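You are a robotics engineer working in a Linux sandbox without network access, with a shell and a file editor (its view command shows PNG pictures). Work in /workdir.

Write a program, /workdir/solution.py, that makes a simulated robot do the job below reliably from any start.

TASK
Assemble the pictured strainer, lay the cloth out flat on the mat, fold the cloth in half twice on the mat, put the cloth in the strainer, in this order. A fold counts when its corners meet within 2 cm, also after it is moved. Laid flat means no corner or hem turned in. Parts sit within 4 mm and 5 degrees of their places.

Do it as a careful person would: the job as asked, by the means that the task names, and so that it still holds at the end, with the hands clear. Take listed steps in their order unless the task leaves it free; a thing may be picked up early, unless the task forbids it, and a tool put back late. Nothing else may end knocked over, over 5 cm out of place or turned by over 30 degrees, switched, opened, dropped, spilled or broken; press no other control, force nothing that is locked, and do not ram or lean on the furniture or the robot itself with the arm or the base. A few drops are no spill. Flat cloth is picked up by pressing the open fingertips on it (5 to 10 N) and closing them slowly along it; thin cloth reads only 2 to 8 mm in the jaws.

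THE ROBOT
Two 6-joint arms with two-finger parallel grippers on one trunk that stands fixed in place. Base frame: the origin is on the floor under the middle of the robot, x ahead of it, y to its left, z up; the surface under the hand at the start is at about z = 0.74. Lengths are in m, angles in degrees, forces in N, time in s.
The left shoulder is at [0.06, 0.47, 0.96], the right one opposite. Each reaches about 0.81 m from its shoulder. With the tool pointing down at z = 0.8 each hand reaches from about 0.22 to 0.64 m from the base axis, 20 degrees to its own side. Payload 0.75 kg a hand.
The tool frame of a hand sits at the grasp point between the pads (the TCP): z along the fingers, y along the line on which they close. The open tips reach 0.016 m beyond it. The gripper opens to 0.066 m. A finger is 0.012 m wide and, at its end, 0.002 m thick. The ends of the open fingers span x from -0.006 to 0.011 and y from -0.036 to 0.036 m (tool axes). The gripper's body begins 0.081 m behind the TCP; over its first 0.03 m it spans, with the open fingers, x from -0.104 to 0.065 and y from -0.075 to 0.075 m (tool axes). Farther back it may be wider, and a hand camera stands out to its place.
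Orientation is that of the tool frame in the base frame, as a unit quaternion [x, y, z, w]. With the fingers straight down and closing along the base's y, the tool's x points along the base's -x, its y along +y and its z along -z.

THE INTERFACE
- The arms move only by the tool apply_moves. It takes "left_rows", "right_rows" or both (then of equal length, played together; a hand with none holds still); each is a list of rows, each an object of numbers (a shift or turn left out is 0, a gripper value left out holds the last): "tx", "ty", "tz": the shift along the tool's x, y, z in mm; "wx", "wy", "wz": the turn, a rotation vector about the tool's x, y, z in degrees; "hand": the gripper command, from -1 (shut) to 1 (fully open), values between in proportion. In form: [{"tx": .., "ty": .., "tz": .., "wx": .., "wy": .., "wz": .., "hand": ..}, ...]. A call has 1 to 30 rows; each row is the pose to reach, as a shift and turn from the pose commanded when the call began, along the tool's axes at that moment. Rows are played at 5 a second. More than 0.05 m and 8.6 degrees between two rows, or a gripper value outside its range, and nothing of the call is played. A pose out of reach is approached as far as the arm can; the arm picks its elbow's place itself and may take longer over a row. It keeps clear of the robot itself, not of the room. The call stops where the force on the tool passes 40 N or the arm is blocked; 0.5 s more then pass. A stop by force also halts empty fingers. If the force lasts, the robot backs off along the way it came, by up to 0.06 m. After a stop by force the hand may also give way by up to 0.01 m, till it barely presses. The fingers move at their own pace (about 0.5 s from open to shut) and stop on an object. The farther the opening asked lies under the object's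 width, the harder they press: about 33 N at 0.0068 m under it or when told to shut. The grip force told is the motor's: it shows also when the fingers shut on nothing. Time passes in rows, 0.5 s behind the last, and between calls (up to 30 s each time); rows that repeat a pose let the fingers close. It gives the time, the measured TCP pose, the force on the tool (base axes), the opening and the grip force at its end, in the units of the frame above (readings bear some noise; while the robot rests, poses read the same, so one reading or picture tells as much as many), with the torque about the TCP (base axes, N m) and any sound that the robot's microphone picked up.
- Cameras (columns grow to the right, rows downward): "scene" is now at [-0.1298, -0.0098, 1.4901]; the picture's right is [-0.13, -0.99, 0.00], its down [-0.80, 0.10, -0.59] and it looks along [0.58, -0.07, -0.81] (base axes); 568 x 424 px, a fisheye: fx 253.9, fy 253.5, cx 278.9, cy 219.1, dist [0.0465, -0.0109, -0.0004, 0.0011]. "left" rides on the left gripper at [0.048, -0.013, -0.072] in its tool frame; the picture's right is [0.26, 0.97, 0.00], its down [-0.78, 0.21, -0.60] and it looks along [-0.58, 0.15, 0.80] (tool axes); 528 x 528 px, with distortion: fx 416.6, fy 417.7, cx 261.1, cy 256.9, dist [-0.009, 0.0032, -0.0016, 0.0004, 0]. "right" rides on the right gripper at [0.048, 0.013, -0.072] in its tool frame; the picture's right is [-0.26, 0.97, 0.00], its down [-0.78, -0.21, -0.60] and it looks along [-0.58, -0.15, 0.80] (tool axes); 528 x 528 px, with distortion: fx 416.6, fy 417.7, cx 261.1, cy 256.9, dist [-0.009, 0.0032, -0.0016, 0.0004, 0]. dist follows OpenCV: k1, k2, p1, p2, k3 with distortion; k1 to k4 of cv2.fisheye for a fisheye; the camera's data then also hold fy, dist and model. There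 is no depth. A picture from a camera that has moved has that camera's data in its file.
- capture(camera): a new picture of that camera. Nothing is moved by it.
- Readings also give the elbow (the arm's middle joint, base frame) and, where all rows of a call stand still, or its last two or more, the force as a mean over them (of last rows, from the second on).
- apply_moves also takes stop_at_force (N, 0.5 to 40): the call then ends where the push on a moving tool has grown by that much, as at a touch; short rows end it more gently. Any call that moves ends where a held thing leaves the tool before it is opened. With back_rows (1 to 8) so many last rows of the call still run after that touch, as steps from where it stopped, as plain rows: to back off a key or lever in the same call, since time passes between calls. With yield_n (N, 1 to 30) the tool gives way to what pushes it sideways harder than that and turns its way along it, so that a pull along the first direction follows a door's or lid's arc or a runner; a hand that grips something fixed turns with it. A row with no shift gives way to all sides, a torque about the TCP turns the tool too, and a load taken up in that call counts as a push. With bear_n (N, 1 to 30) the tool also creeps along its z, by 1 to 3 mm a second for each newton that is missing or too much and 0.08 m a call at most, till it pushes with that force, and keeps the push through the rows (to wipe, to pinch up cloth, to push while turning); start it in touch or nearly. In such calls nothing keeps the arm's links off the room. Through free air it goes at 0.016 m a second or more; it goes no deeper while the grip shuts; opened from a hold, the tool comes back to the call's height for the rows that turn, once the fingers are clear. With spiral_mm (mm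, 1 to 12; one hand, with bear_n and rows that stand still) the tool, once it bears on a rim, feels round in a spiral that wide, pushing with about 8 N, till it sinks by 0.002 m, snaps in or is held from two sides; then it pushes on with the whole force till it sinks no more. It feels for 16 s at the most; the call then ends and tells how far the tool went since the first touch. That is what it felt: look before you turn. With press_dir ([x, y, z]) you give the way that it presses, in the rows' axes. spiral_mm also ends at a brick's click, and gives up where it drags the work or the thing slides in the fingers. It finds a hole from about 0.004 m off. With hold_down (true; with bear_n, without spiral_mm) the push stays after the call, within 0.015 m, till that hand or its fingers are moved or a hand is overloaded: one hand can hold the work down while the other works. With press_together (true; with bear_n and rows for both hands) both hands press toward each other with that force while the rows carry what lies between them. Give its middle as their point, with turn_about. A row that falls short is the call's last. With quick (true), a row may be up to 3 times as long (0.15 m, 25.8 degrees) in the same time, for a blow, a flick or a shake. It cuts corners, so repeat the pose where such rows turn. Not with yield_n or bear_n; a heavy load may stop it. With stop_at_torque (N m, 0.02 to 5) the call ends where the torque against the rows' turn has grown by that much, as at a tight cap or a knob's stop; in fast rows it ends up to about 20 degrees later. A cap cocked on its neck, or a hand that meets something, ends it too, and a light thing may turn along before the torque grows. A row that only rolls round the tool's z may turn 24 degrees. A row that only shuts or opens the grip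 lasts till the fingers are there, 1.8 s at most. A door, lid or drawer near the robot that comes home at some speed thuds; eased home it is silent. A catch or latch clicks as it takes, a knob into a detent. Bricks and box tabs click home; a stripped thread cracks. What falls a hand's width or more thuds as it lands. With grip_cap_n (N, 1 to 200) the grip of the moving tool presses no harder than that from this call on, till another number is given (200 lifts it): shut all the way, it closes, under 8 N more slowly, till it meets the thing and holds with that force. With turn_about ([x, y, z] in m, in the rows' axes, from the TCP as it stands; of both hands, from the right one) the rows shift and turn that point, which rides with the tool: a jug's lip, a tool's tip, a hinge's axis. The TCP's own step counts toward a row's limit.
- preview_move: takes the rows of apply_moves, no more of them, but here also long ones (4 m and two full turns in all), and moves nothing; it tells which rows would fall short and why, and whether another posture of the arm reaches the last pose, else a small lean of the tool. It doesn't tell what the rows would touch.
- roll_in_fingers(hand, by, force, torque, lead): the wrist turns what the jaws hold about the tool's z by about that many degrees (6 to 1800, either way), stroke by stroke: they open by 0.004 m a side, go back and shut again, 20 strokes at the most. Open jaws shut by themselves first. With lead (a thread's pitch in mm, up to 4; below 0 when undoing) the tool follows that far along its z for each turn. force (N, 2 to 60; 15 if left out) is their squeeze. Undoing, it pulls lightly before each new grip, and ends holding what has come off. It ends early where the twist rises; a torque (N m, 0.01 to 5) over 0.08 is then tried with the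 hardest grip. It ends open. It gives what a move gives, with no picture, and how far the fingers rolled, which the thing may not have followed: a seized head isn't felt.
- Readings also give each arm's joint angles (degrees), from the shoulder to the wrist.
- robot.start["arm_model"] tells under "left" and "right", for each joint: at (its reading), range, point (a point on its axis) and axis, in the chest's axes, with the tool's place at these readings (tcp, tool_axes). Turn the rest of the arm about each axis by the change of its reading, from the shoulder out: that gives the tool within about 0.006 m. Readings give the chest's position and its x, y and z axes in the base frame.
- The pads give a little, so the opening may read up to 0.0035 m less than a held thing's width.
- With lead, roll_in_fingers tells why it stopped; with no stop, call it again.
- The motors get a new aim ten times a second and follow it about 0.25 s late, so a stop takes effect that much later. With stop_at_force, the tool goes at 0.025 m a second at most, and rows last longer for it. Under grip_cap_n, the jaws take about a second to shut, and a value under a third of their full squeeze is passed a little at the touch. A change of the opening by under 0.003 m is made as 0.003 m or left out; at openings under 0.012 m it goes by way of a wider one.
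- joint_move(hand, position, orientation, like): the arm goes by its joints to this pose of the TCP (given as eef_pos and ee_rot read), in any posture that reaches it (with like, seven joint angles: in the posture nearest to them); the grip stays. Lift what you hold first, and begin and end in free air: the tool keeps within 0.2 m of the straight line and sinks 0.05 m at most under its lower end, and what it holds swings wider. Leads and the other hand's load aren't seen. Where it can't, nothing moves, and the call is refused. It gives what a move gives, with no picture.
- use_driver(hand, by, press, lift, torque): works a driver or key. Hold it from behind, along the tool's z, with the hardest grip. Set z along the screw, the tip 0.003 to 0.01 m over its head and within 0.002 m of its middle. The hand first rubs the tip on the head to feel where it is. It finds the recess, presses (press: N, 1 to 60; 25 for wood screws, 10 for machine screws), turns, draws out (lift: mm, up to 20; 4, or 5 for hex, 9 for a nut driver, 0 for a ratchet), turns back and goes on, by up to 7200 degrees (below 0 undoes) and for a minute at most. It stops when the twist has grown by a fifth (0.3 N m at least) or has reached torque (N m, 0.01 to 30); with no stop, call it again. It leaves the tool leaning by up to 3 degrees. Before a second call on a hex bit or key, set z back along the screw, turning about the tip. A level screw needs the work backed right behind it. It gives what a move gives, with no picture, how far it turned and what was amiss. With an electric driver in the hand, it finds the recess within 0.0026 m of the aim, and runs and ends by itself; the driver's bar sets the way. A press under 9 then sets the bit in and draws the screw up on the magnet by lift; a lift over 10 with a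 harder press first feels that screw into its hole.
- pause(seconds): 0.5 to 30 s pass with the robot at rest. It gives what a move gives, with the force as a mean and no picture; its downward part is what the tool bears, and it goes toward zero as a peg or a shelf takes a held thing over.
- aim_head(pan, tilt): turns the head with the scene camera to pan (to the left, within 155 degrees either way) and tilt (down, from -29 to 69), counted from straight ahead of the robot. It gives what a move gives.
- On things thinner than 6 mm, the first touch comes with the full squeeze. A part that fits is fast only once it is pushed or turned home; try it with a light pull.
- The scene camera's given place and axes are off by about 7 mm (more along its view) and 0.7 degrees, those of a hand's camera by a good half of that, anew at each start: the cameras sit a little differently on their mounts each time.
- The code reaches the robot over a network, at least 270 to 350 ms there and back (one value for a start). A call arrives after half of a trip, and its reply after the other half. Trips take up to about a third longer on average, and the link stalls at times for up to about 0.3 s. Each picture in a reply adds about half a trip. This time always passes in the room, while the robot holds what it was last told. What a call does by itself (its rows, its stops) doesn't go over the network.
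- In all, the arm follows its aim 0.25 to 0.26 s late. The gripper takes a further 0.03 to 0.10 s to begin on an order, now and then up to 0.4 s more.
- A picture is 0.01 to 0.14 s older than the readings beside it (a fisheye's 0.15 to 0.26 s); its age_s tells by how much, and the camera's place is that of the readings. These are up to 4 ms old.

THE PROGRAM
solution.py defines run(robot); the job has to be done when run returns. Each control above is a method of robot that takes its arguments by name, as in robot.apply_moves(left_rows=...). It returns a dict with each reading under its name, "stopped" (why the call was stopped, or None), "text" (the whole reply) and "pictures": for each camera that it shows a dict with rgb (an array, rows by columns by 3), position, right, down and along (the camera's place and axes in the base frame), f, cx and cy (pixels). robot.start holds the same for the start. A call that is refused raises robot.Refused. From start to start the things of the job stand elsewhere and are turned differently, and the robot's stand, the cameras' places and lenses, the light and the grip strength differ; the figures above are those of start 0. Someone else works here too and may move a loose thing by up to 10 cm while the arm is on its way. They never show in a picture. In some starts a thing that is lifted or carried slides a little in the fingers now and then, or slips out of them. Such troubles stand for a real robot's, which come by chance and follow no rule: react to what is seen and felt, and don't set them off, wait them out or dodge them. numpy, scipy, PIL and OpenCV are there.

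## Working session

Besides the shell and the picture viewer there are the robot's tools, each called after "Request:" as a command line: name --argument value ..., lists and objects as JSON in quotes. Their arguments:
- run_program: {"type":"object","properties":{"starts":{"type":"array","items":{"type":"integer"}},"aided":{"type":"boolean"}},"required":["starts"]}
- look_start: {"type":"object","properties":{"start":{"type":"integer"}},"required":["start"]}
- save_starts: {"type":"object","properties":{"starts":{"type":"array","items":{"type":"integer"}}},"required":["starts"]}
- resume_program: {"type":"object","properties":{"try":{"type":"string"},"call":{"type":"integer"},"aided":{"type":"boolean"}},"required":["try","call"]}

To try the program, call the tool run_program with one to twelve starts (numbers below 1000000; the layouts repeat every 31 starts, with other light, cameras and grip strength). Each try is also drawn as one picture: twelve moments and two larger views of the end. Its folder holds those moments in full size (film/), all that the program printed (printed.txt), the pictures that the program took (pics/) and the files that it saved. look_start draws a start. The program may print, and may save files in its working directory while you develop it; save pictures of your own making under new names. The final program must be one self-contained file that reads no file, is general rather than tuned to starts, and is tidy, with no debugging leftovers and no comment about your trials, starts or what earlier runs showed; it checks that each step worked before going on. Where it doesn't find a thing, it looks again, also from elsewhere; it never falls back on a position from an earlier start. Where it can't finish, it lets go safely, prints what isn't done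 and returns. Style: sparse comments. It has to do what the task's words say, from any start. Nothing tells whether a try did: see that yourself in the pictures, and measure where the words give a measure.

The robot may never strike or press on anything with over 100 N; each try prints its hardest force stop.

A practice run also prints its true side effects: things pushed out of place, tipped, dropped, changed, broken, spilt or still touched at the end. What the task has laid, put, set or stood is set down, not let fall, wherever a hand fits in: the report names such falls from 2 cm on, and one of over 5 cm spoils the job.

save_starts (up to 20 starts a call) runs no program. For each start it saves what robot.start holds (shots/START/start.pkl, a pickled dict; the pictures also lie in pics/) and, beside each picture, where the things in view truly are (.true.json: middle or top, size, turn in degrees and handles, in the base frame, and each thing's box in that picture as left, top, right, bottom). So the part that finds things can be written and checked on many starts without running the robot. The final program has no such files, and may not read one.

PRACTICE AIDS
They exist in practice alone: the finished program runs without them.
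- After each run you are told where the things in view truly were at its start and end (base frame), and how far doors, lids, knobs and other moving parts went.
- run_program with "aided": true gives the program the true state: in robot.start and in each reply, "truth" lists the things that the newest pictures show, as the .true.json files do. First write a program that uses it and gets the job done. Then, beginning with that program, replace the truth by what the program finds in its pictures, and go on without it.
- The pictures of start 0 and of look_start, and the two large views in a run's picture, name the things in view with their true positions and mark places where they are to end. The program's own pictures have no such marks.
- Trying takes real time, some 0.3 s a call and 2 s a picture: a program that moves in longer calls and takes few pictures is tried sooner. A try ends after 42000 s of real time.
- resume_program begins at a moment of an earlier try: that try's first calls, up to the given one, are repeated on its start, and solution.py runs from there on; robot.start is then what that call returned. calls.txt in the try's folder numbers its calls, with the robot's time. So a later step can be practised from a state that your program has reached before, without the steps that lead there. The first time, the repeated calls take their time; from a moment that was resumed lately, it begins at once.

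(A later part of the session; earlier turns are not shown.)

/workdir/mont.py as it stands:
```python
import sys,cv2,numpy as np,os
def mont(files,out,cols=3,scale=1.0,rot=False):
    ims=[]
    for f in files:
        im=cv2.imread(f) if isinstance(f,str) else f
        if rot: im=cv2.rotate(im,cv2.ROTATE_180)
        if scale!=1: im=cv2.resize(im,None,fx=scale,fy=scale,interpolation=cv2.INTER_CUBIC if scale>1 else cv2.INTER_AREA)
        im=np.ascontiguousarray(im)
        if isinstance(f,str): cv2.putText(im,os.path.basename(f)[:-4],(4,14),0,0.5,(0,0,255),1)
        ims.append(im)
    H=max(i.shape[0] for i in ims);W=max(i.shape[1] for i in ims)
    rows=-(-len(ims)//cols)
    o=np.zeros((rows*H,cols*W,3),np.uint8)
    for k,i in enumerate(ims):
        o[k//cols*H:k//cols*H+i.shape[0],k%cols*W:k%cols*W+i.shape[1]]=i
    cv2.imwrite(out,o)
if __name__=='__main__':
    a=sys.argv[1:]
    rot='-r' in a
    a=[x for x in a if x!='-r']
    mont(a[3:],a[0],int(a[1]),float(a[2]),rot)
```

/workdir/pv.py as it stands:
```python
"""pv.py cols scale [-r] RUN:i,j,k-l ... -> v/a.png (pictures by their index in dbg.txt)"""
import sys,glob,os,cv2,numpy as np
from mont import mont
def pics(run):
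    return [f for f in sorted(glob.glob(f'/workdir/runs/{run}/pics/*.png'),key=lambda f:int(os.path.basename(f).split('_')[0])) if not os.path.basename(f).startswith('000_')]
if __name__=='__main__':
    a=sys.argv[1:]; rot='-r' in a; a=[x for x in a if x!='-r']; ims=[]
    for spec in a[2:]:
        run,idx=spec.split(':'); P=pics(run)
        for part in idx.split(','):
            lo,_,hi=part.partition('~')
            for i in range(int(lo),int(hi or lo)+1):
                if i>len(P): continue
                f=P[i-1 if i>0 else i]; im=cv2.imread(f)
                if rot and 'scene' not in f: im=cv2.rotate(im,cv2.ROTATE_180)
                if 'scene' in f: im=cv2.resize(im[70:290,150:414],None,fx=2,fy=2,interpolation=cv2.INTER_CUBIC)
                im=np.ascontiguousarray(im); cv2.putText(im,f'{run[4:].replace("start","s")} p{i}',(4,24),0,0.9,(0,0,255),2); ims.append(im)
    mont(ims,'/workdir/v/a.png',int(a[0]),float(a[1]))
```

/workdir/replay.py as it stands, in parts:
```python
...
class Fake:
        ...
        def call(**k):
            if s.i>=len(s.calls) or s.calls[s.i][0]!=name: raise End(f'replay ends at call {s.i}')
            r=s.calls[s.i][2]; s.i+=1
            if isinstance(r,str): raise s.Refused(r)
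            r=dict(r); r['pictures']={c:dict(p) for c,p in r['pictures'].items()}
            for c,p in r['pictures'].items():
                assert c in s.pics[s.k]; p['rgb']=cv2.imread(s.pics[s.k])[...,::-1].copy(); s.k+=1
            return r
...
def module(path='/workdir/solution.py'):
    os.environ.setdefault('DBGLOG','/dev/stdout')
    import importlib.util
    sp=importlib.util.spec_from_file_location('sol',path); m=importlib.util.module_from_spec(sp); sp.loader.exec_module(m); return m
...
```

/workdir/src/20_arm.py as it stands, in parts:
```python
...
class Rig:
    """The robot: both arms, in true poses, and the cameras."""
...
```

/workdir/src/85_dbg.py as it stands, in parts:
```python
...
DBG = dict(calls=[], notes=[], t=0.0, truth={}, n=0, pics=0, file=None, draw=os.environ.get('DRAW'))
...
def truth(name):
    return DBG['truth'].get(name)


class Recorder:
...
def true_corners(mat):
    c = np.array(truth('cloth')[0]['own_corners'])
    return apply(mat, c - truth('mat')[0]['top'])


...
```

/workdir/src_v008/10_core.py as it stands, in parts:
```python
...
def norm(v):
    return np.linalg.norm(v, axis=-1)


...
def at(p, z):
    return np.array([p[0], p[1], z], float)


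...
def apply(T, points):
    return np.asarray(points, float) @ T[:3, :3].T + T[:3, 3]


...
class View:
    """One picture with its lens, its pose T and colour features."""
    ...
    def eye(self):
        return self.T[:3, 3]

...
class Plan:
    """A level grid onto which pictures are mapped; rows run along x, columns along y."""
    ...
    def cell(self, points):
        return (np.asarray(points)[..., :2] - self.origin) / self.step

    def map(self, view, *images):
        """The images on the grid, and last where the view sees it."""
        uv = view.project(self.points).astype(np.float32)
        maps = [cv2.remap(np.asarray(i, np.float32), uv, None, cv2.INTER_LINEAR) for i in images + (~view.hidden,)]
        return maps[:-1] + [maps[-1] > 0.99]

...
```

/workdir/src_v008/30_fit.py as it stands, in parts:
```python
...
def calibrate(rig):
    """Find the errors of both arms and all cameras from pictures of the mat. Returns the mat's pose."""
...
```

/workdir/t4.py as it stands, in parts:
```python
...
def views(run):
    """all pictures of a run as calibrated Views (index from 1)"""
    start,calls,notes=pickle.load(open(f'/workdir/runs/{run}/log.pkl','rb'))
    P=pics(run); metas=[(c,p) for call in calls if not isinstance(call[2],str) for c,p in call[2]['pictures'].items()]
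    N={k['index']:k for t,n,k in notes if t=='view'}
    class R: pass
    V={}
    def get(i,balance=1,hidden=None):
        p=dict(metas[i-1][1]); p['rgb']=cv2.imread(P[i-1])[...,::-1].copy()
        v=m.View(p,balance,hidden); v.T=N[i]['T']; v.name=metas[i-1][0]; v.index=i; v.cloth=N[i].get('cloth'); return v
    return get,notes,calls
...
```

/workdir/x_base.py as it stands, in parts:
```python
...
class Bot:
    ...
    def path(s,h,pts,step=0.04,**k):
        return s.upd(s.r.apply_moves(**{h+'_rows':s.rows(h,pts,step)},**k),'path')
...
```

```bash
cd /workdir && for s in 1 3; do sed -n '/VARIANT/,$p' runs/009_start$s/dbg.txt | grep -v "pair" | cut -c1-210; done
```

```text
[227 394s p48] VARIANT 1 False 0.04 1 0
[229 396s p49] start open 0.31 top 0.799 [[681, 368, -2], [648, 272, -3], [534, 236, -3], [576, 369, 30]] sides [102 120 143 110]
[237 410s p51] pressed [('left', array([-0.4,  0.5,  2.1,  0.2, -0.2,  0.2]), [-7.0, 0.9, 10.5])]
[238 412s p51] pinched [('left', 0.0022, array([ 1.6, -2.7,  2. ]), [-2.5, 0.0, 11.7])]
[243 422s p53] hung open 0.12 top 1.147 [[431, -51, 390], [442, -96, 147], [367, -92, 39], [464, -28, 167]] sides [247 132 173 227]
[245 429s p54] kite open 0.39 top 0.775 [[430, 311, 16], [442, 120, 1], [438, -11, 1], [347, 172, 1]] sides [192 131 204 163]
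[247 434s p55] tip [0.441 0.091 0.745] P [0.419 0.126 0.745] 20.9346
[251 442s p55] pressed [('right', array([ 3.2, -2. ,  4.2, -0.6, -1.2,  0.7]), [-3.6, -5.6, 10.7])]
[252 444s p55] pinched [('right', 0.0019, array([ 4.9, -1. ,  4.6]), [0.5, -1.8, 8.3])]
[256 450s p56] stretch 267 lag 0.8 [2.6, -1.5, 0.2] [-3.1, -6.0, -3.2] 0.0022 0.0019
[257 451s p56] stretch 279 lag 0.2 [3.7, -2.4, 0.5] [-3.5, -5.8, -2.3] 0.0022 0.0019
[258 452s p56] stretch 291 lag 1.0 [2.5, -2.0, -0.1] [4.3, 6.9, 1.7] 0.0022 0.0019
[259 454s p56] stretch 303 lag 0.3 [2.9, -1.6, 1.1] [-3.6, -5.6, -2.7] 0.0022 0.0019
[260 455s p56] stretch 315 lag 1.7 [2.7, -1.6, 0.0] [3.3, 6.0, 1.0] 0.0022 0.0019
[261 456s p56] stretch 327 lag 2.7 [1.5, -1.0, 0.7] [3.5, 6.4, 2.6] 0.0022 0.0019
[262 457s p56] stretch 339 lag 4.4 [1.9, -2.9, 0.6] [3.4, 7.2, 1.6] 0.0022 0.0019
[263 458s p56] stretch 351 lag 6.6 [2.6, -3.3, 0.3] [4.3, 6.7, 1.3] 0.0022 0.0019
[264 458s p57] stretched open 0.15 top 1.002 [[351, 215, 241], [333, 48, 82], [344, -149, 256], [333, 57, 98]] sides [231 263 260 214]
[273 478s p60] laid 0 open 0.46 top 0.768 [[543, 211, -3], [364, 38, 3], [544, -144, 9], [371, 45, 2]] sides [249 257 257 239]
[276 486s p60] pressed [('left', array([-0.5,  1.9,  2. ,  0.3,  0. , -0.1]), [-1.6, 3.5, 15.5]), ('right', array([  2.3, -11.4,   2.5,  -1.5,  -0.6,   0.6]), [-10.5, -10.5, 15.6])]
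[277 493s p60] pinched [('left', 0.0022, array([ 0.2, -0.2,  2.2]), [-1.6, 2.6, 14.9]), ('right', 0.0015, array([ 1.3, -7.4,  2.1]), [-9.4, -8.2, 14.3])]
[280 499s p60] stretch 205 lag -1.6 [-5.4, 3.0, -2.2] [4.5, 4.0, 0.8] 0.0019 0.0015
[281 500s p60] stretch 215 lag 1.6 [-5.0, 3.4, -1.7] [5.3, 5.1, 2.8] 0.0019 0.0015
[282 501s p60] stretch 225 lag 1.4 [6.7, -3.3, 2.4] [-6.0, -4.4, -2.3] 0.0019 0.0015
[283 502s p60] stretch 235 lag 4.0 [7.1, -3.8, 1.5] [5.2, 6.0, 2.6] 0.0019 0.0015
[284 504s p60] stretch 245 lag 3.0 [-4.9, 3.1, -3.4] [6.4, 6.3, 1.8] 0.0019 0.0015
[285 505s p60] stretch 255 lag 3.2 [6.3, -5.0, 2.4] [-2.5, -1.0, -0.1] 0.0019 0.0015
[286 506s p60] stretch 265 lag 9.2 [6.4, -5.6, 2.0] [6.0, 6.0, 2.4] 0.0019 0.0015
[287 506s p61] curtain open 0.1 top 1.028 [[536, 116, 21], [513, -145, 13], [514, -164, 279], [506, 105, 278]] sides [262 267 269 259]
[289 512s p62] down open 0.84 top 0.763 [[485, 133, 2], [505, -140, 2], [300, -158, 18], [288, 102, 14]] sides [274 206 260 200]
[297 525s p65] laid 1 open 0.87 top 0.755 [[485, 133, 3], [505, -140, 2], [293, -164, 4], [278, 108, -1]] sides [274 213 273 209]
[302 535s p65] pressed [('left', array([-1.7,  2. ,  0.1,  0.2, -0. ,  0. ]), [-0.7, 1.3, 9.0]), ('right', array([ 0.5, -0.5,  1. , -0.3, -0.1,  0.4]), [0.1, 1.3, 13.5])]
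[303 542s p65] pinched [('left', 0.0011, array([-4.1, -0.4,  0.1]), [-2.2, 1.4, 10.7]), ('right', 0.0022, array([-1.6,  2. ,  0.9]), [-1.6, -0.4, 10.1])]
[306 549s p65] stretch 205 lag -2.5 [-6.0, 4.0, -2.0] [1.1, 1.0, 2.1] 0.0007 0.0022
[307 550s p65] stretch 215 lag 0.6 [-6.6, 3.7, -2.6] [4.5, 5.3, 3.3] 0.0007 0.0022
[308 551s p65] stretch 225 lag 1.2 [6.6, -3.7, 2.0] [-5.4, -4.9, -2.3] 0.0007 0.0022
[309 552s p65] stretch 235 lag 1.7 [5.8, -5.1, 1.3] [5.5, 5.5, 2.1] 0.0007 0.0022
[310 553s p65] stretch 245 lag 0.7 [-5.6, 3.4, -1.8] [6.0, 5.2, 1.5] 0.0007 0.0022
[311 554s p65] stretch 255 lag 1.4 [3.6, -3.0, 0.2] [-4.6, -4.5, -2.7] 0.0007 0.0022
[312 555s p65] stretch 265 lag 5.8 [6.6, -5.1, 2.4] [6.0, 6.5, 3.2] 0.0007 0.0022
[313 555s p66] curtain open 0.11 top 1.032 [[509, 73, 23], [508, -187, 55], [509, -175, 270], [519, 95, 270]] sides [262 215 270 248]
[315 561s p67] down open 0.87 top 0.765 [[500, 96, 1], [554, -172, 1], [289, -172, 11], [300, 90, 9]] sides [274 265 262 200]
[323 575s p70] laid 2 open 0.91 top 0.764 [[500, 96, 2], [554, -172, 1], [288, -176, 7], [298, 93, 1]] sides [274 266 269 202]
[328 586s p70] pressed [('left', array([-1.9,  2.6,  1.4,  0.1,  0.3,  0.3]), [-2.6, 1.8, 13.3]), ('right', array([ 1.8,  1.3, -0.8,  0.7, -0.5, -0.2]), [3.0, 3.8, 3.7])]
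[329 593s p70] pinched [('left', 0.0022, array([-1.5,  0.8,  1.5]), [-2.9, 0.7, 12.8]), ('right', 0.0022, array([ 0.9,  0.7, -0.2]), [0.3, 0.5, -0.2])]
[332 599s p70] stretch 205 lag 1.3 [-6.0, 3.5, -3.2] [1.2, 2.2, 0.4] 0.0022 0.0022
[333 600s p70] stretch 215 lag 4.3 [-5.5, 3.4, -1.5] [6.0, 5.8, 2.7] 0.0022 0.0022
[334 601s p70] stretch 225 lag 3.7 [6.8, -3.6, 1.6] [-5.1, -4.4, -2.7] 0.0022 0.0022
[335 602s p70] stretch 235 lag 4.2 [5.9, -4.2, 1.8] [6.3, 5.8, 2.1] 0.0022 0.0022
[336 603s p70] stretch 245 lag 3.0 [-5.2, 2.6, -2.3] [5.3, 6.5, 2.6] 0.0022 0.0022
[337 604s p70] stretch 255 lag 7.6 [7.2, -5.4, 2.1] [-6.6, -4.1, -3.5] 0.0022 0.0022
[338 606s p70] stretch 265 lag 10.9 [7.3, -5.6, 2.2] [3.8, 4.9, 1.9] 0.0022 0.0022
[339 606s p71] curtain open 0.12 top 1.031 [[498, 96, 27], [512, -171, 39], [512, -168, 269], [508, 103, 280]] sides [268 230 271 253]
[341 612s p72] down open 0.84 top 0.766 [[489, 120, 2], [513, -156, 1], [297, -165, 8], [290, 99, 18]] sides [277 216 264 201]
[343 616s p72] cpu 13.4907
[232 408s p49] VARIANT 3 False 0.065 0 0
[234 409s p50] start open 0.29 top 0.794 [[678, 378, -3], [650, 291, -3], [585, 204, -3], [612, 281, 37]] sides [ 91 109  91 124]
[243 424s p52] pressed [('left', array([-0.9, -0.1,  3.5,  0.2, -0. , -0.1]), [-4.4, 0.7, 9.8])]
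[244 431s p52] pinched [('left', 0.0024, array([ 0.7, -0.3,  3.3]), [-1.2, 0.0, 11.1])]
[249 442s p54] hung open 0.12 top 1.152 [[427, -8, 400], [390, -39, 153], [380, -30, 38], [471, 9, 167]] sides [252 116 162 238]
[251 449s p55] kite open 0.36 top 0.777 [[432, 348, 20], [442, 152, 23], [330, 36, 1], [433, 232, -3]] sides [196 163 221 118]
[253 453s p56] tip [ 0.332  -0.0115  0.745 ] P [0.339  0.0535 0.745 ] -2.1328
[257 460s p56] pressed [('right', array([ 0.5,  0.3,  3.2, -0. ,  0.1,  0.1]), [-2.8, -6.4, 10.4])]
[258 463s p56] pinched [('right', 0.0034, array([4.9, 1.1, 3.4]), [2.3, 2.5, 10.8])]
[262 469s p57] stretch 240 lag 1.7 [1.8, -3.0, 1.1] [2.9, 3.7, -0.3] 0.0024 0.0031
[263 470s p57] stretch 252 lag 1.4 [2.1, -3.8, 0.8] [1.5, 2.7, 0.5] 0.0024 0.0031
[264 471s p57] stretch 264 lag 2.9 [1.5, -3.8, 1.0] [2.8, 3.7, 1.0] 0.0024 0.0031
[265 472s p57] stretch 276 lag 2.7 [2.7, -3.6, 0.5] [1.9, 4.5, 0.4] 0.0024 0.0031
[266 473s p57] stretch 288 lag 5.4 [2.2, -5.0, 1.9] [2.0, 3.7, 0.7] 0.0024 0.0031
[267 474s p57] stretch 300 lag 9.3 [2.7, -5.3, 0.7] [2.3, 5.6, 0.0] 0.0025 0.0031
[268 476s p57] stretch 312 lag 14.7 [2.6, -8.0, 0.0] [3.2, 7.5, 0.7] 0.0025 0.0031
[269 476s p58] stretched open 0.16 top 1.005 [[351, 191, 245], [325, 35, 81], [301, -153, 245], [323, 27, 136]] sides [228 251 212 199]
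[278 495s p61] laid 0 open 0.51 top 0.776 [[542, 202, -3], [357, 31, 5], [543, -154, 15], [409, 19, 10]] sides [252 263 219 227]
[283 506s p61] pressed [('left', array([-0.8,  2.4,  3.8,  0.3,  0.2, -0. ]), [-3.1, 2.7, 13.3]), ('right', array([-0.9, -1.4,  1.7,  0.2,  0.3,  0. ]), [0.1, -0.5, 10.7])]
[284 513s p61] pinched [('left', 0.0019, array([ 3.2, -1.5,  3.8]), [0.6, 0.5, 9.6]), ('right', 0.0024, array([ 1.1, -1.6,  1.6]), [0.7, -0.9, 10.3])]
[287 519s p61] stretch 205 lag -1.1 [4.4, -3.0, 1.3] [4.8, 2.7, 1.3] 0.0019 0.002
[288 520s p61] stretch 215 lag 1.6 [-5.2, 2.6, -2.4] [6.3, 4.5, 2.1] 0.0019 0.002
[289 521s p61] stretch 225 lag 0.7 [6.2, -5.5, 2.4] [-5.5, -4.8, -3.2] 0.0019 0.002
[290 522s p61] stretch 235 lag 0.8 [-4.7, 3.8, -1.8] [6.0, 5.1, 1.8] 0.0019 0.002
[291 524s p61] stretch 245 lag 4.1 [6.0, -5.1, 2.6] [4.0, 4.4, 1.0] 0.0019 0.002
[292 524s p61] stretch 255 lag 9.0 [5.1, -5.4, 2.0] [-3.7, -1.9, -1.9] 0.0019 0.002
[293 526s p61] stretch 265 lag 16.3 [-4.5, 0.4, -1.8] [6.2, 7.4, 1.7] 0.0019 0.002
[294 526s p62] curtain open 0.13 top 1.055 [[515, 170, 273], [515, -103, 291], [523, -39, 30], [512, 44, 135]] sides [274 269 134 187]
[296 531s p63] down open 0.68 top 0.785 [[298, 169, 6], [302, -98, 26], [547, -55, 4], [489, 76, 8]] sides [268 250 144 212]
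[304 548s p66] laid 1 open 0.73 top 0.787 [[294, 165, 1], [276, -100, 5], [547, -54, 3], [490, 76, 8]] sides [266 275 142 215]
[308 556s p66] pressed [('left', array([-2.2,  3. , -0.3,  0.5,  0.6,  0. ]), [-1.0, 3.8, 12.3]), ('right', array([-1.2, -1. ,  1.4, -0.3,  0.2,  0. ]), [-2.0, -3.5, 17.0])]
[309 563s p66] pinched [('left', 0.0012, array([ 1.6,  2.7, -0.4]), [0.7, 2.6, 10.1]), ('right', 0.0026, array([ 1.9, -0. ,  1.3]), [-0.2, -1.6, 15.1])]
[312 569s p66] stretch 205 lag -2.3 [5.8, -4.8, 2.1] [-5.0, -3.7, -2.0] 0.0012 0.0019
[313 570s p66] stretch 215 lag 3.2 [-5.7, 4.1, -2.1] [7.0, 4.5, 1.9] 0.0012 0.0019
[314 571s p66] stretch 225 lag 2.6 [4.8, -3.8, 2.4] [-5.3, -3.3, -3.3] 0.0012 0.0019
[315 572s p66] stretch 235 lag 1.7 [-1.3, 1.6, 0.7] [6.2, 4.8, 2.2] 0.0012 0.0019
[316 574s p66] stretch 245 lag 2.8 [6.3, -5.1, 1.1] [5.3, 4.4, 2.0] 0.0012 0.0019
[317 575s p66] stretch 255 lag 2.1 [4.6, -4.8, 2.4] [-4.7, -3.3, -3.1] 0.0012 0.0019
[318 576s p66] stretch 265 lag 7.7 [-2.7, 1.0, -0.8] [5.9, 5.4, 1.8] 0.0012 0.0019
[319 576s p67] curtain open 0.12 top 1.057 [[518, 171, 278], [517, -103, 285], [524, -33, 21], [523, 75, 107]] sides [274 273 138 196]
[321 582s p68] down open 0.77 top 0.79 [[302, 167, 13], [302, -99, 21], [561, -60, 1], [504, 75, 8]] sides [266 263 147 222]
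[329 595s p71] laid 2 open 0.79 top 0.781 [[294, 161, 1], [291, -102, 8], [561, -60, 1], [504, 75, 7]] sides [263 273 147 227]
[333 604s p71] pressed [('left', array([-1.4,  4. , -0.5,  0.5,  0.1, -0.2]), [-1.6, 2.3, 10.5]), ('right', array([-2.6, -1.5,  1.4, -0.4,  0.4,  0.1]), [-2.6, -4.2, 17.7])]
[334 611s p71] pinched [('left', 0.0016, array([ 1.5,  4.3, -0.6]), [-0.3, 1.8, 11.1]), ('right', 0.0033, array([-1.3,  0.8,  1.4]), [-0.5, -3.1, 16.0])]
[337 617s p71] stretch 205 lag -3.1 [6.6, -5.3, 1.6] [3.8, 2.4, 1.9] 0.0015 0.0019
[338 618s p71] stretch 215 lag 2.8 [-3.1, 2.7, -1.1] [6.1, 5.3, 2.1] 0.0015 0.0019
[339 619s p71] stretch 225 lag 1.0 [5.2, -4.2, 2.3] [-1.6, 0.0, 0.9] 0.0015 0.0019
[340 621s p71] stretch 235 lag 2.2 [-4.7, 3.1, -2.6] [5.2, 5.2, 3.0] 0.0015 0.0019
[341 622s p71] stretch 245 lag 2.4 [5.8, -4.5, 2.1] [4.6, 2.6, 0.6] 0.0015 0.0019
[342 623s p71] stretch 255 lag 2.3 [5.4, -4.2, 2.2] [-4.9, -3.5, -1.7] 0.0015 0.0019
[343 624s p71] stretch 265 lag 8.0 [-4.5, 2.7, -2.0] [6.6, 5.3, 1.5] 0.0015 0.0019
[344 624s p72] curtain open 0.12 top 1.057 [[516, 175, 279], [518, -100, 285], [517, -39, 19], [521, 74, 99]] sides [275 273 138 206]
[346 630s p73] down open 0.79 top 0.79 [[298, 171, 14], [301, -97, 22], [561, -62, 1], [508, 76, 7]] sides [268 263 148 230]
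[348 634s p73] cpu 12.6873
```

```bash
cd /workdir && python3 pv.py 5 0.6 -r 009_start1:53~59,61,63,64,66,68,69,71,72 009_start3:56,58~60,62,64,65,67,69,70
```

```text
(no output)
```

View /workdir/v/a.png

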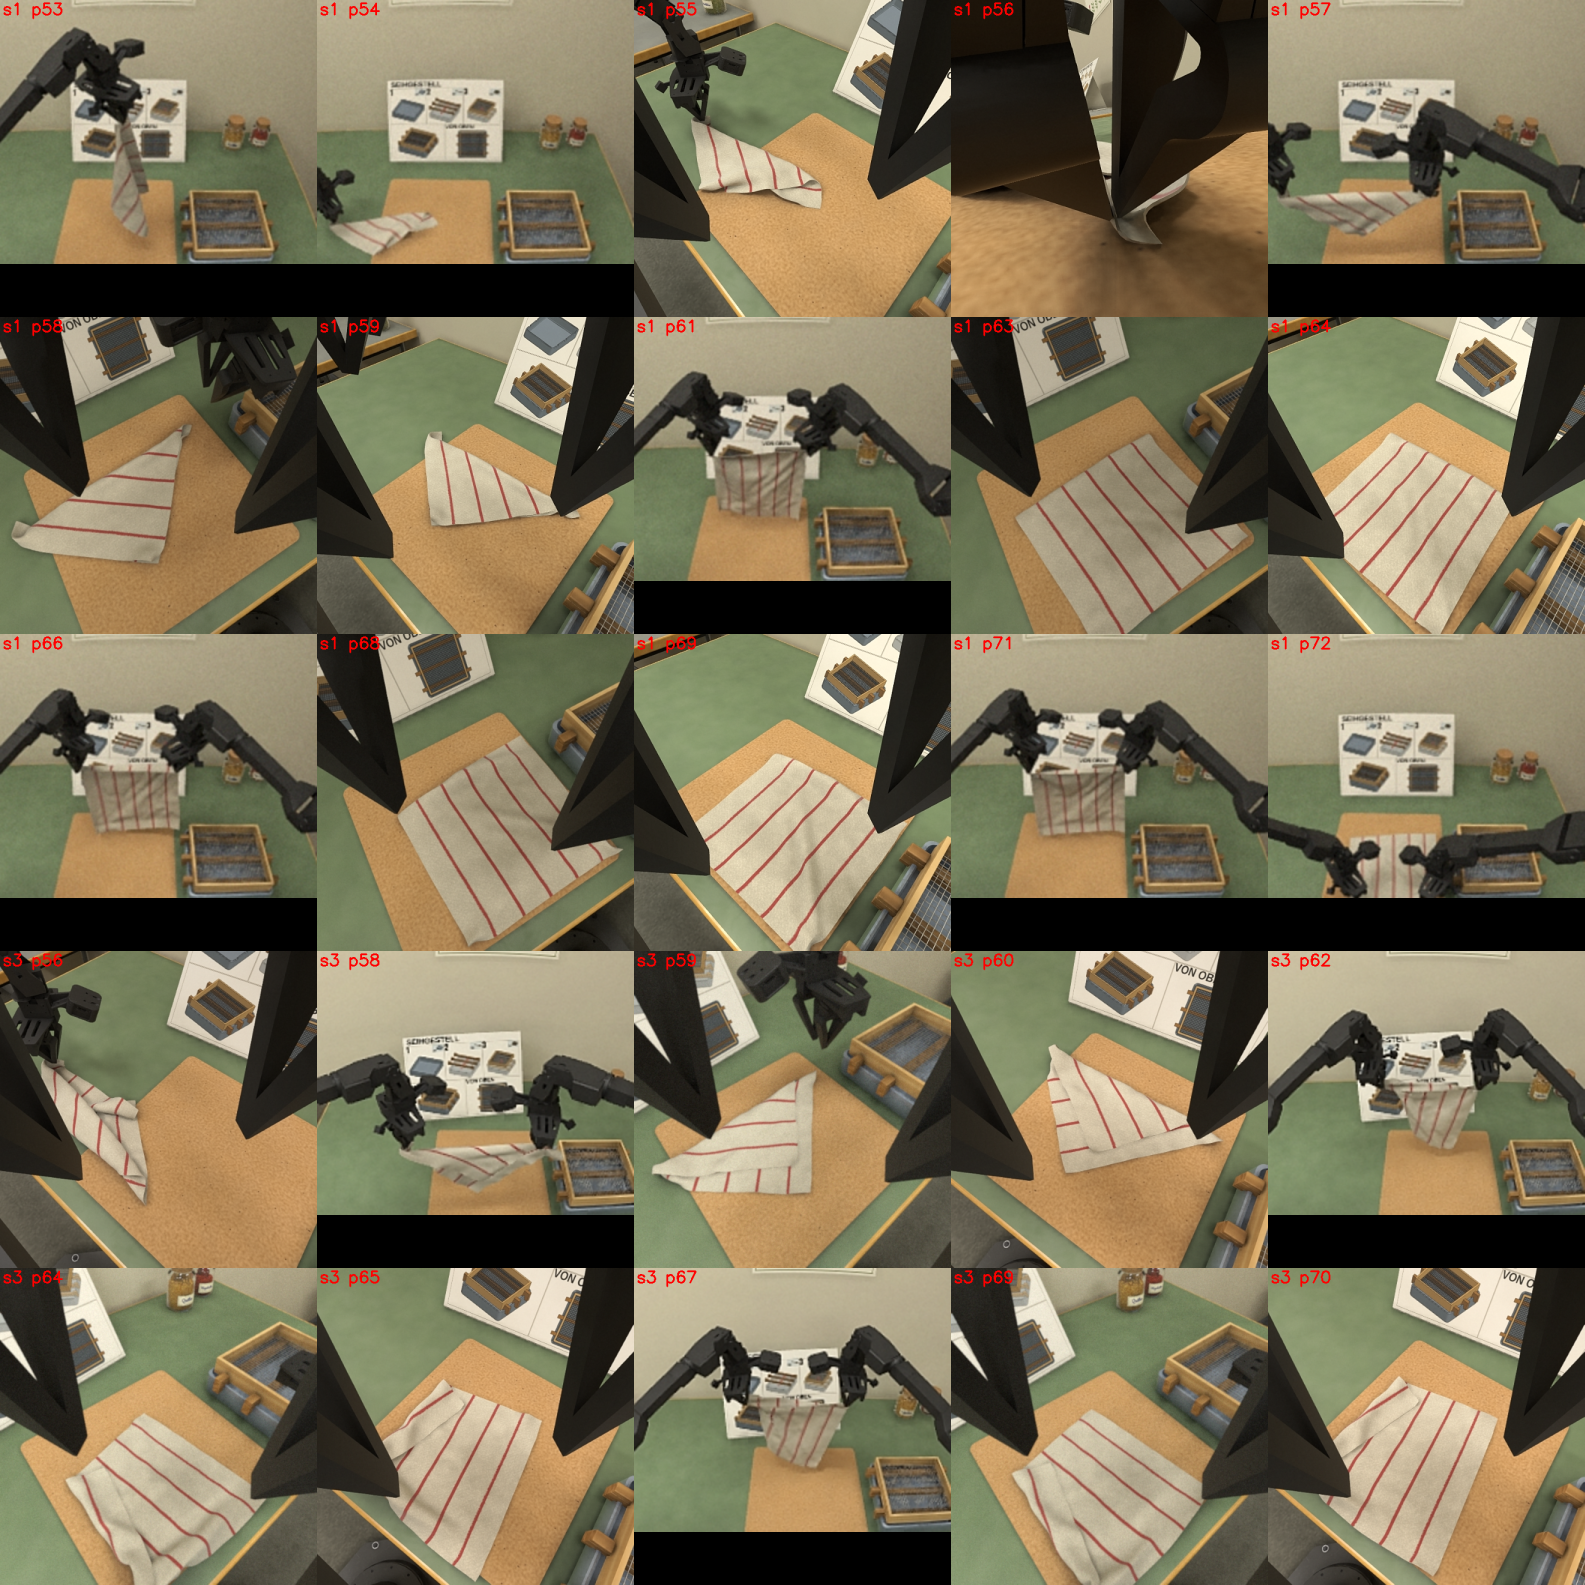

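```bash
cd /workdir && for s in 2 4 6 7 8 9 11; do sed -n '/VARIANT/,$p' runs/009_start$s/dbg.txt | grep -v "pair\|stretch \|pressed\|^ \|start open\|hung\|cpu\| down\|^$" | sed -e "s/array//g; s/, \[[-0-9., ]*\])/)/g; s/(\[[-0-9., ]*\])//g" | cut -c1-170; done
```

```text
[233 393s p50] VARIANT 2 True 0.065 2 0
[244 415s p53] pinched [('left', 0.004, )]
[251 432s p56] kite open 0.45 top 0.778 [[434, 310, 34], [453, 108, 4], [296, 14, 1], [459, 166, 1]] sides [205 183 224 150]
[253 437s p57] tip [0.293  0.0671 0.745 ] P [0.273  0.1291 0.745 ] -34.1861
[259 456s p57] pinched [('right', 0.0025, )]
[271 470s p59] stretched open 0.12 top 1.006 [[352, 207, 262], [336, 57, 74], [301, -130, 246], [325, 35, 106]] sides [241 257 218 234]
[280 488s p62] laid 0 open 0.53 top 0.76 [[558, 232, -3], [356, 59, 2], [521, -148, 9], [381, 33, 6]] sides [265 265 229 266]
[285 500s p62] STOPPED stopped in row 2 (left hand): the held thing left the tool; the commanded pose is now the measured one
[285 500s p62] pinched [('left', 0.0122, ), ('right', 0.0101, )]
[295 513s p63] curtain open 0.53 top 0.759 [[566, 234, -2], [355, 72, 2], [510, -149, 9], [378, 43, 5]] sides [266 270 233 267]
[307 537s p67] laid 1 open 0.53 top 0.759 [[566, 234, -2], [355, 72, 2], [510, -149, 9], [378, 43, 5]] sides [266 270 233 267]
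[313 549s p67] pinched [('left', 0.0014, ), ('right', 0.0018, )]
[323 561s p68] curtain open 0.11 top 1.029 [[533, 99, 9], [505, 88, 266], [515, -172, 271], [532, -167, 32]] sides [259 260 240 267]
[333 580s p72] laid 2 open 0.91 top 0.764 [[565, 106, 5], [312, 88, 1], [287, -166, 1], [498, -161, 2]] sides [254 254 211 275]
[339 597s p72] pinched [('left', 0.0018, ), ('right', 0.0, )]
[349 609s p73] curtain open 0.2 top 1.022 [[521, 102, 259], [542, 118, 52], [397, -19, 1], [548, 96, 38]] sides [209 205 193 223]
[196 336s p46] VARIANT 4 True 0.04 1 0
[208 354s p49] pinched [('left', 0.0022, )]
[215 372s p52] kite open 0.38 top 0.774 [[437, 321, 30], [434, 182, 1], [360, -25, 8], [430, 191, -2]] sides [142 220 228 134]
[217 377s p53] tip [0.36   0.0223 0.745 ] P [0.338  0.0573 0.745 ] 18.7986
[223 393s p53] pinched [('right', 0.0025, )]
[235 406s p55] stretched open 0.13 top 1.0 [[356, 233, 256], [315, 57, 93], [337, -160, 236], [322, 43, 111]] sides [243 261 239 241]
[244 425s p58] laid 0 open 0.5 top 0.761 [[563, 229, 1], [360, 54, 6], [522, -162, 1], [378, 36, 3]] sides [269 270 245 267]
[250 446s p58] pinched [('left', 0.0018, ), ('right', 0.0025, )]
[260 459s p59] curtain open 0.14 top 1.035 [[506, 112, 35], [513, 103, 277], [508, -172, 269], [544, -149, 43]] sides [242 275 230 263]
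[270 477s p63] laid 1 open 0.94 top 0.758 [[549, 130, 3], [283, 100, 4], [298, -172, 5], [557, -144, 6]] sides [268 273 260 274]
[270 477s p63] fold grip 0.6782 [ 0.  0. -1.] 48.9764
[270 477s p63] fold grip 3.3685 [ 0.307  -0.1507 -0.9397] 333.8628
[275 493s p63] pinched [('left', 0.0018, ), ('right', 0.0015, )]
[277 496s p64] mid fold open 0.67 top 0.847 [[400, 105, 99], [286, 103, 5], [303, -174, 2], [548, -58, 6]] sides [148 278 271 239]
[278 500s p64] end fold open 0.55 top 0.771 [[299, 98, 22], [276, 102, 3], [305, -174, 3], [499, -10, 6]] sides [ 30 278 254 228]
[280 503s p64] released open 0.56 top 0.77 [[263, 103, 18], [277, 103, 4], [305, -173, 3], [499, -10, 6]] sides [ 20 278 253 262]
[286 515s p67] folded once open 0.56 top 0.77 [[263, 103, 18], [277, 103, 4], [305, -173, 3], [499, -10, 6]] sides [ 20 278 253 262]
[286 515s p67] box [0.3898 0.0286 0.745 ] [0.2209 0.2826] 9.6734
[291 525s p67] pinched [('left', 0.0, )]
[292 526s p67] STOPPED stopped in row 4 (left hand): the held thing left the tool; the commanded pose is now the measured one
[294 530s p68] mid fold 2 open 0.56 top 0.77 [[264, 113, 17], [276, 112, 4], [304, -164, 3], [501, -7, 6]] sides [ 18 278 252 266]
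[296 538s p68] end fold 2 open 0.56 top 0.77 [[264, 113, 17], [276, 112, 4], [304, -164, 3], [501, -7, 6]] sides [ 18 278 252 266]
[305 554s p71] folded twice open 0.56 top 0.77 [[264, 113, 17], [276, 112, 4], [304, -164, 3], [501, -7, 6]] sides [ 18 278 252 266]
[305 554s p71] FAILED 'NoneType' object is not subscriptable Traceback (most recent call last):
TypeError: 'NoneType' object is not subscriptable
[206 363s p47] VARIANT 6 True 0.065 0 1
[217 387s p50] pinched [('left', 0.0029, )]
[224 404s p53] kite open 0.41 top 0.791 [[434, 359, 36], [455, 176, 2], [373, 64, 1], [429, 150, 1]] sides [187 139 102 212]
[226 409s p54] tip [0.34   0.0019 0.745 ] P [0.308  0.0589 0.745 ] 22.5586
[231 423s p54] pinched [('right', 0.0039, )]
[242 437s p56] stretched open 0.15 top 1.003 [[351, 205, 259], [316, 33, 95], [346, -145, 202], [319, 18, 100]] sides [240 210 195 247]
[251 456s p59] laid 0 open 0.46 top 0.775 [[551, 216, -1], [362, 27, 11], [508, -138, 1], [369, 12, 6]] sides [268 221 205 273]
[257 468s p59] pinched [('left', 0.0019, ), ('right', 0.0072, )]
[267 481s p60] curtain open 0.1 top 1.04 [[520, 173, 276], [523, 173, 58], [511, -81, 29], [514, -103, 286]] sides [218 256 258 276]
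[277 503s p64] laid 1 open 0.96 top 0.76 [[286, 172, 7], [547, 160, 1], [550, -110, 1], [279, -101, -1]] sides [261 270 271 273]
[277 503s p64] fold grip 0.7944 [-0.004  -0.0871 -0.9962] 267.3729
[277 503s p64] fold grip 0.4467 [ 0.  0. -1.] 88.1268
[282 518s p64] pinched [('left', 0.0024, ), ('right', 0.0025, )]
[284 521s p65] mid fold open 0.58 top 0.819 [[293, 171, 6], [396, 157, 60], [393, -99, 63], [298, -105, 4]] sides [117 256 112 276]
[285 525s p65] end fold open 0.48 top 0.766 [[289, 169, 3], [297, 165, 8], [290, -99, 10], [296, -105, 1]] sides [ 10 264  12 274]
[287 528s p65] released open 0.54 top 0.759 [[288, 169, 3], [295, 164, 15], [265, -96, 7], [297, -105, 2]] sides [ 15 262  34 274]
[293 537s p68] folded once open 0.54 top 0.759 [[288, 169, 3], [295, 164, 15], [265, -96, 7], [297, -105, 2]] sides [ 15 262  34 274]
[293 537s p68] box [ 0.3468 -0.0062  0.745 ] [0.2874 0.1552] 86.4237
[297 547s p68] pinched [('left', 0.0083, )]
[299 553s p68] STOPPED stopped in row 7 (right hand): the arm was blocked (hand on something outside); the commanded pose is now the measured one
[300 553s p69] mid fold 2 open 0.39 top 0.825 [[264, 135, -3], [308, 37, 81], [259, -72, 8], [295, -89, 2]] sides [136 140  40 226]
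[303 559s p69] end fold 2 open 0.3 top 0.781 [[241, 30, -3], [297, -73, 21], [258, -76, 6], [297, -89, 1]] sides [120  42  41 132]
[311 574s p72] folded twice open 0.32 top 0.78 [[239, 31, -4], [295, -122, 1], [259, -75, 7], [298, -88, 1]] sides [164  60  42 133]
[312 579s p72] STOPPED stopped in row 13 (right hand): the force on the tool passed its limit at 47 N (the readings are from after the stop); the commanded pose is now th
[313 580s p72] STOPPED stopped in row 4 (right hand): the force on the tool passed its limit at 57 N (the readings are from after the stop); the commanded pose is now the
[314 583s p72] STOPPED stopped in row 7 (right hand): the force on the tool passed its limit at 46 N (the readings are from after the stop); the commanded pose is now the
[315 584s p72] pinched [('right', 0.0124, )]
[316 586s p72] STOPPED stopped in row 4 (right hand): the force on the tool passed its limit at 43 N (the readings are from after the stop); the commanded pose is now the
[317 586s p73] lifted open 0.32 top 0.78 [[239, 31, -4], [295, -122, 1], [259, -75, 7], [298, -88, 1]] sides [164  60  42 133]
[325 602s p75] in sieve open 0.32 top 0.78 [[239, 31, -4], [295, -122, 1], [259, -75, 7], [298, -88, 1]] sides [164  60  42 133]
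[190 333s p45] VARIANT 7 False 0.065 1 1
[201 351s p48] pinched [('left', 0.0023, )]
[208 368s p51] kite open 0.37 top 0.776 [[430, 356, 24], [417, 182, -3], [372, 30, 1], [328, 235, -3]] sides [177 159 210 161]
[210 372s p52] tip [ 0.367  -0.0209  0.745 ] P [0.324  0.0281 0.745 ] -2.322
[215 386s p52] pinched [('right', 0.0026, )]
[226 399s p54] stretched open 0.13 top 1.004 [[347, 212, 249], [314, 54, 84], [336, -151, 212], [319, 43, 126]] sides [231 243 213 211]
[235 417s p57] laid 0 open 0.56 top 0.765 [[544, 212, 9], [353, 59, 15], [526, -132, 1], [388, 41, 3]] sides [245 258 221 232]
[240 433s p57] pinched [('left', 0.0, ), ('right', 0.0024, )]
[250 446s p58] curtain open 0.14 top 1.03 [[517, 34, 1], [505, -44, 58], [510, -106, 283], [492, -25, 76]] sides [ 97 233 223  99]
[260 465s p62] laid 1 open 0.32 top 0.776 [[518, 33, 1], [508, -39, 12], [287, -95, 14], [495, 0, 1]] sides [ 74 228 229  40]
[262 471s p62] STOPPED stopped in row 2 (left hand): the arm was blocked (arm near the other arm); the commanded pose is now the measured one
[264 474s p62] pinched [('left', 0.0, ), ('right', 0.0, )]
[274 486s p63] curtain open 0.32 top 0.776 [[518, 33, 1], [508, -39, 12], [287, -95, 14], [495, 0, 1]] sides [ 74 228 229  40]
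[275 492s p63] STOPPED stopped in row 21 (left hand): the force on the tool passed its limit at 48 N (the readings are from after the stop); the commanded pose is now the
[286 508s p67] laid 2 open 0.32 top 0.776 [[518, 33, 1], [508, -39, 12], [287, -95, 14], [495, 0, 1]] sides [ 74 228 229  40]
[292 519s p67] pinched [('left', 0.0, ), ('right', 0.0, )]
[302 531s p68] curtain open 0.32 top 0.776 [[518, 33, 1], [508, -39, 12], [287, -94, 14], [495, 0, 1]] sides [ 74 228 229  40]
[303 536s p68] STOPPED stopped in row 20 (right hand): the force on the tool passed its limit at 49 N (the readings are from after the stop); the commanded pose is now th
[259 439s p53] VARIANT 8 True 0.04 2 1
[270 463s p56] pinched [('left', 0.003, )]
[277 480s p59] kite open 0.37 top 0.776 [[419, 343, 27], [450, 164, 2], [387, 88, 1], [487, 211, -3]] sides [184  99 158 151]
[279 485s p60] tip [0.361 0.033 0.745] P [0.345 0.07  0.745] 22.7128
[285 500s p60] pinched [('right', 0.007, )]
[287 502s p61] STOPPED stopped in row 4 (right hand): the held thing left the tool; the commanded pose is now the measured one
[297 514s p62] stretched open 0.2 top 0.994 [[341, 187, 244], [365, 256, 1], [385, 92, 1], [399, 240, 12]] sides [254 165 149 245]
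[308 535s p65] laid 0 open 0.34 top 0.79 [[542, 194, -3], [394, 249, -3], [384, 89, 1], [357, 325, -3]] sides [159 160 238 228]
[312 544s p65] STOPPED stopped in row 1 (left hand): the arm was blocked (hand on the other arm); the commanded pose is now the measured one
[314 552s p65] pinched [('left', 0.0035, ), ('right', 0.0, )]
[324 566s p66] curtain open 0.1 top 1.029 [[555, 121, 176], [549, 155, 142], [482, 140, 30], [522, 240, 170]] sides [ 48 131 176 124]
[336 587s p70] laid 1 open 0.31 top 0.79 [[413, 142, 35], [423, 142, 15], [488, 156, 1], [374, 257, -3]] sides [ 22  68 153 128]
[342 604s p70] pinched [('left', 0.0019, ), ('right', 0.0038, )]
[352 617s p71] curtain open 0.27 top 0.973 [[481, 52, 1], [580, -118, 97], [572, 59, 19], [534, 154, 206]] sides [219 194 213 235]
[362 628s p75] laid 2 open 0.33 top 0.789 [[489, 50, 1], [609, -152, 15], [587, 21, 1], [543, 78, 1]] sides [235 174  72  61]
[368 637s p75] pinched [('left', 0.0, ), ('right', 0.0, )]
[378 647s p76] curtain open 0.33 top 0.789 [[489, 50, 1], [609, -152, 15], [587, 21, 1], [543, 78, 1]] sides [235 174  72  61]
[250 413s p55] VARIANT 9 False 0.04 0 1
[261 434s p58] pinched [('left', 0.0024, )]
[268 452s p61] kite open 0.35 top 0.777 [[434, 358, 15], [458, 210, -2], [449, 54, 1], [395, 252, -3]] sides [151 156 206 114]
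[270 456s p62] tip [0.449  0.0592 0.745 ] P [0.415  0.0812 0.745 ] 50.6562
[270 456s p62] FAILED 'NoneType' object is not subscriptable Traceback (most recent call last):
TypeError: 'NoneType' object is not subscriptable
[348 563s p66] VARIANT 11 False 0.065 2 1
[359 580s p69] pinched [('left', 0.0023, )]
[366 597s p72] kite open 0.33 top 0.779 [[422, 307, 23], [441, 128, 16], [391, 17, 31], [433, 216, -3]] sides [180 123 206  95]
[368 602s p73] tip [0.399  0.0792 0.745 ] P [0.376  0.1412 0.745 ] 29.5845
[372 615s p73] pinched [('right', 0.0023, )]
[384 629s p75] stretched open 0.13 top 1.003 [[344, 178, 246], [325, 83, 40], [318, -128, 143], [327, 23, 146]] sides [228 235 151 185]
[393 647s p78] laid 0 open 0.64 top 0.765 [[545, 191, -3], [316, 92, 6], [470, -128, 2], [414, 20, 4]] sides [250 269 158 216]
[399 664s p78] pinched [('left', 0.0023, ), ('right', 0.0027, )]
[409 678s p79] curtain open 0.1 top 1.027 [[506, 102, 35], [506, 93, 267], [516, -170, 269], [533, -160, 39]] sides [232 263 231 263]
[419 702s p83] laid 1 open 0.96 top 0.756 [[533, 121, 7], [271, 97, 1], [282, -169, 4], [548, -150, 3]] sides [263 266 267 271]
[419 702s p83] fold grip 0.4211 [ 0.  0. -1.] -84.6942
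[419 702s p83] fold grip 0.7905 [-0.0063  0.0869 -0.9962] -265.8424
[425 718s p83] pinched [('left', 0.0023, ), ('right', 0.0006, )]
[427 721s p84] mid fold open 0.73 top 0.817 [[381, 101, 49], [279, 97, 1], [303, -173, 1], [558, -84, 2]] sides [113 271 270 260]
[428 724s p84] end fold open 0.6 top 0.778 [[291, 97, 1], [273, 96, 3], [303, -173, 1], [521, -34, 2]] sides [ 18 271 259 265]
[430 727s p84] released open 0.6 top 0.778 [[293, 108, 5], [268, 95, 2], [303, -173, 2], [521, -34, 2]] sides [ 28 270 259 269]
[436 737s p87] folded once open 0.6 top 0.778 [[293, 108, 5], [268, 95, 2], [303, -173, 2], [521, -34, 2]] sides [ 28 270 259 269]
[436 737s p87] box [0.4008 0.0316 0.745 ] [0.2335 0.2823] 7.2086
[442 752s p87] pinched [('left', 0.0034, )]
[445 759s p88] mid fold 2 open 0.41 top 0.825 [[332, -88, 3], [302, -35, 47], [299, -158, 2], [530, -40, 2]] sides [ 75 131 259 204]
[447 766s p88] end fold 2 open 0.31 top 0.786 [[344, -122, 3], [320, -145, 29], [298, -159, 2], [532, -53, 7]] sides [ 42  38 257 200]
[455 780s p91] folded twice open 0.32 top 0.783 [[344, -121, 3], [318, -153, 6], [299, -159, 2], [532, -53, 7]] sides [ 41  20 256 200]
[457 786s p91] STOPPED stopped in row 3 (right hand): the force on the tool passed its limit at 58 N (the readings are from after the stop); the commanded pose is now the
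[458 789s p91] STOPPED stopped in row 9 (right hand): the force on the tool passed its limit at 43 N (the readings are from after the stop); the commanded pose is now the
[459 790s p91] pinched [('right', 0.0234, )]
[460 792s p91] STOPPED stopped in row 5 (right hand): the force on the tool passed its limit at 40 N (the readings are from after the stop); the commanded pose is now the
[461 792s p92] lifted open 0.32 top 0.783 [[344, -121, 3], [318, -153, 6], [299, -159, 2], [532, -53, 7]] sides [ 41  20 256 200]
[469 809s p94] in sieve open 0.32 top 0.783 [[344, -121, 3], [318, -153, 6], [299, -159, 2], [532, -53, 7]] sides [ 41  20 256 200]
```

```bash
cd /workdir && cat > sv.py <<'E'
"""Offline access to the Sights of a run: sights(run) -> list of (pic index, views, centre, true corners)"""
import replay,pickle,numpy as np,cv2,sys,os
from pv import pics
m=replay.module()
def load(run):
    start,calls,notes=pickle.load(open(f'/workdir/runs/{run}/log.pkl','rb'))
    P=pics(run); metas=[(c,p) for call in calls if not isinstance(call[2],str) for c,p in call[2]['pictures'].items()]
    N={k['index']:k for t,n,k in notes if t=='view'}
    def raw(i):
        p=dict(metas[i-1][1]); p['rgb']=cv2.imread(P[i-1])[...,::-1].copy(); return p
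    cache=f'/workdir/runs/{run}/cal.pkl'
    if not os.path.exists(cache):
        dbg=m.dbg; m.dbg=lambda *a:None; m.DBG['pics']=0
        rec=m.Recorder(replay.Fake('/workdir/runs/'+run)); rig=m.Rig(rec); mat=m.calibrate(rig); m.dbg=dbg
        pickle.dump((mat,{a.name:(a.balance,a.fingers) for a in rig.arms}|{'scene':(rig.scene_balance,None)},np.array(m.truth('mat')[0]['top']) if m.truth('mat') else None),open(cache,'wb'))
    mat,cams,true_mat=pickle.load(open(cache,'rb'))
    def get(i):
        v=m.View(raw(i),*cams[metas[i-1][0]]); v.T=N[i]['T']; v.index=i; v.name=metas[i-1][0]; return v
    out=[]
    for t,n,k in notes:
        if t=='sight':
            c=m.apply(mat,np.array(k['cloth'][0]['own_corners'])-true_mat) if k['cloth'] else None
            out.append((k['views'][-1] if k['views'] else 0,k['views'],k['centre'],c))
    return mat,get,out
def mosaic(views,plan):
    best=np.zeros(plan.shape); im=np.zeros(plan.shape+(3,),np.float32)
    for v in views:
        rgb,dark,seen=plan.map(v,v.rgb,v.dark); q=seen*(dark<0.5)*(v.eye[2]-plan.z)/m.norm(plan.points-v.eye)**2
        if not best.any(): q=q*10
        im[q>best]=rgb[q>best]; best=np.maximum(best,q)
    return np.ascontiguousarray(np.uint8(np.clip(im,0,255))[...,::-1])
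def draw(views,centre,c,label,half=0.22,extra=None):
    plan=m.Plan(m.at(centre,m.MAT_TOP),half,half,0.001); im=mosaic(views,plan)
    pt=lambda p:tuple(int(x) for x in np.round(plan.cell(p))[::-1])
    if extra: extra(im,pt)
    im=np.ascontiguousarray(im[::-1,::-1]); pt2=lambda p:tuple(plan.shape[0]-1-x for x in pt(p))
    if c is not None:
        for k,p in enumerate(c): cv2.circle(im,pt2(p),3,(255,0,0),-1); cv2.putText(im,str(k),tuple(np.add(pt2(p),4)),0,0.5,(255,0,0),2)
    cv2.putText(im,label,(4,20),0,0.7,(0,0,255),2); return im
if __name__=='__main__':
    from mont import mont
    ims=[]
    for spec in sys.argv[3:]:
        run,idx=spec.split(':'); mat,get,S=load(run)
        for k in (range(len(S)) if idx=='*' else map(int,idx.split(','))):
            if k<len(S):
                i,vs,centre,c=S[k]; ims.append(draw([get(j) for j in vs],centre if c is None else (c.max(0)+c.min(0))/2,c,f'{run[4:].replace("start","s")} #{k} p{i}'))
    mont(ims,'/workdir/v/a.png',int(sys.argv[1]),float(sys.argv[2]))
E
time python3 sv.py 4 0.85 009_start{1,2,3,4,6,7,11}:1,2 009_start{8,9}:1
```

```text
real	0m47.292s
user	1m4.480s
sys	0m2.455s
```

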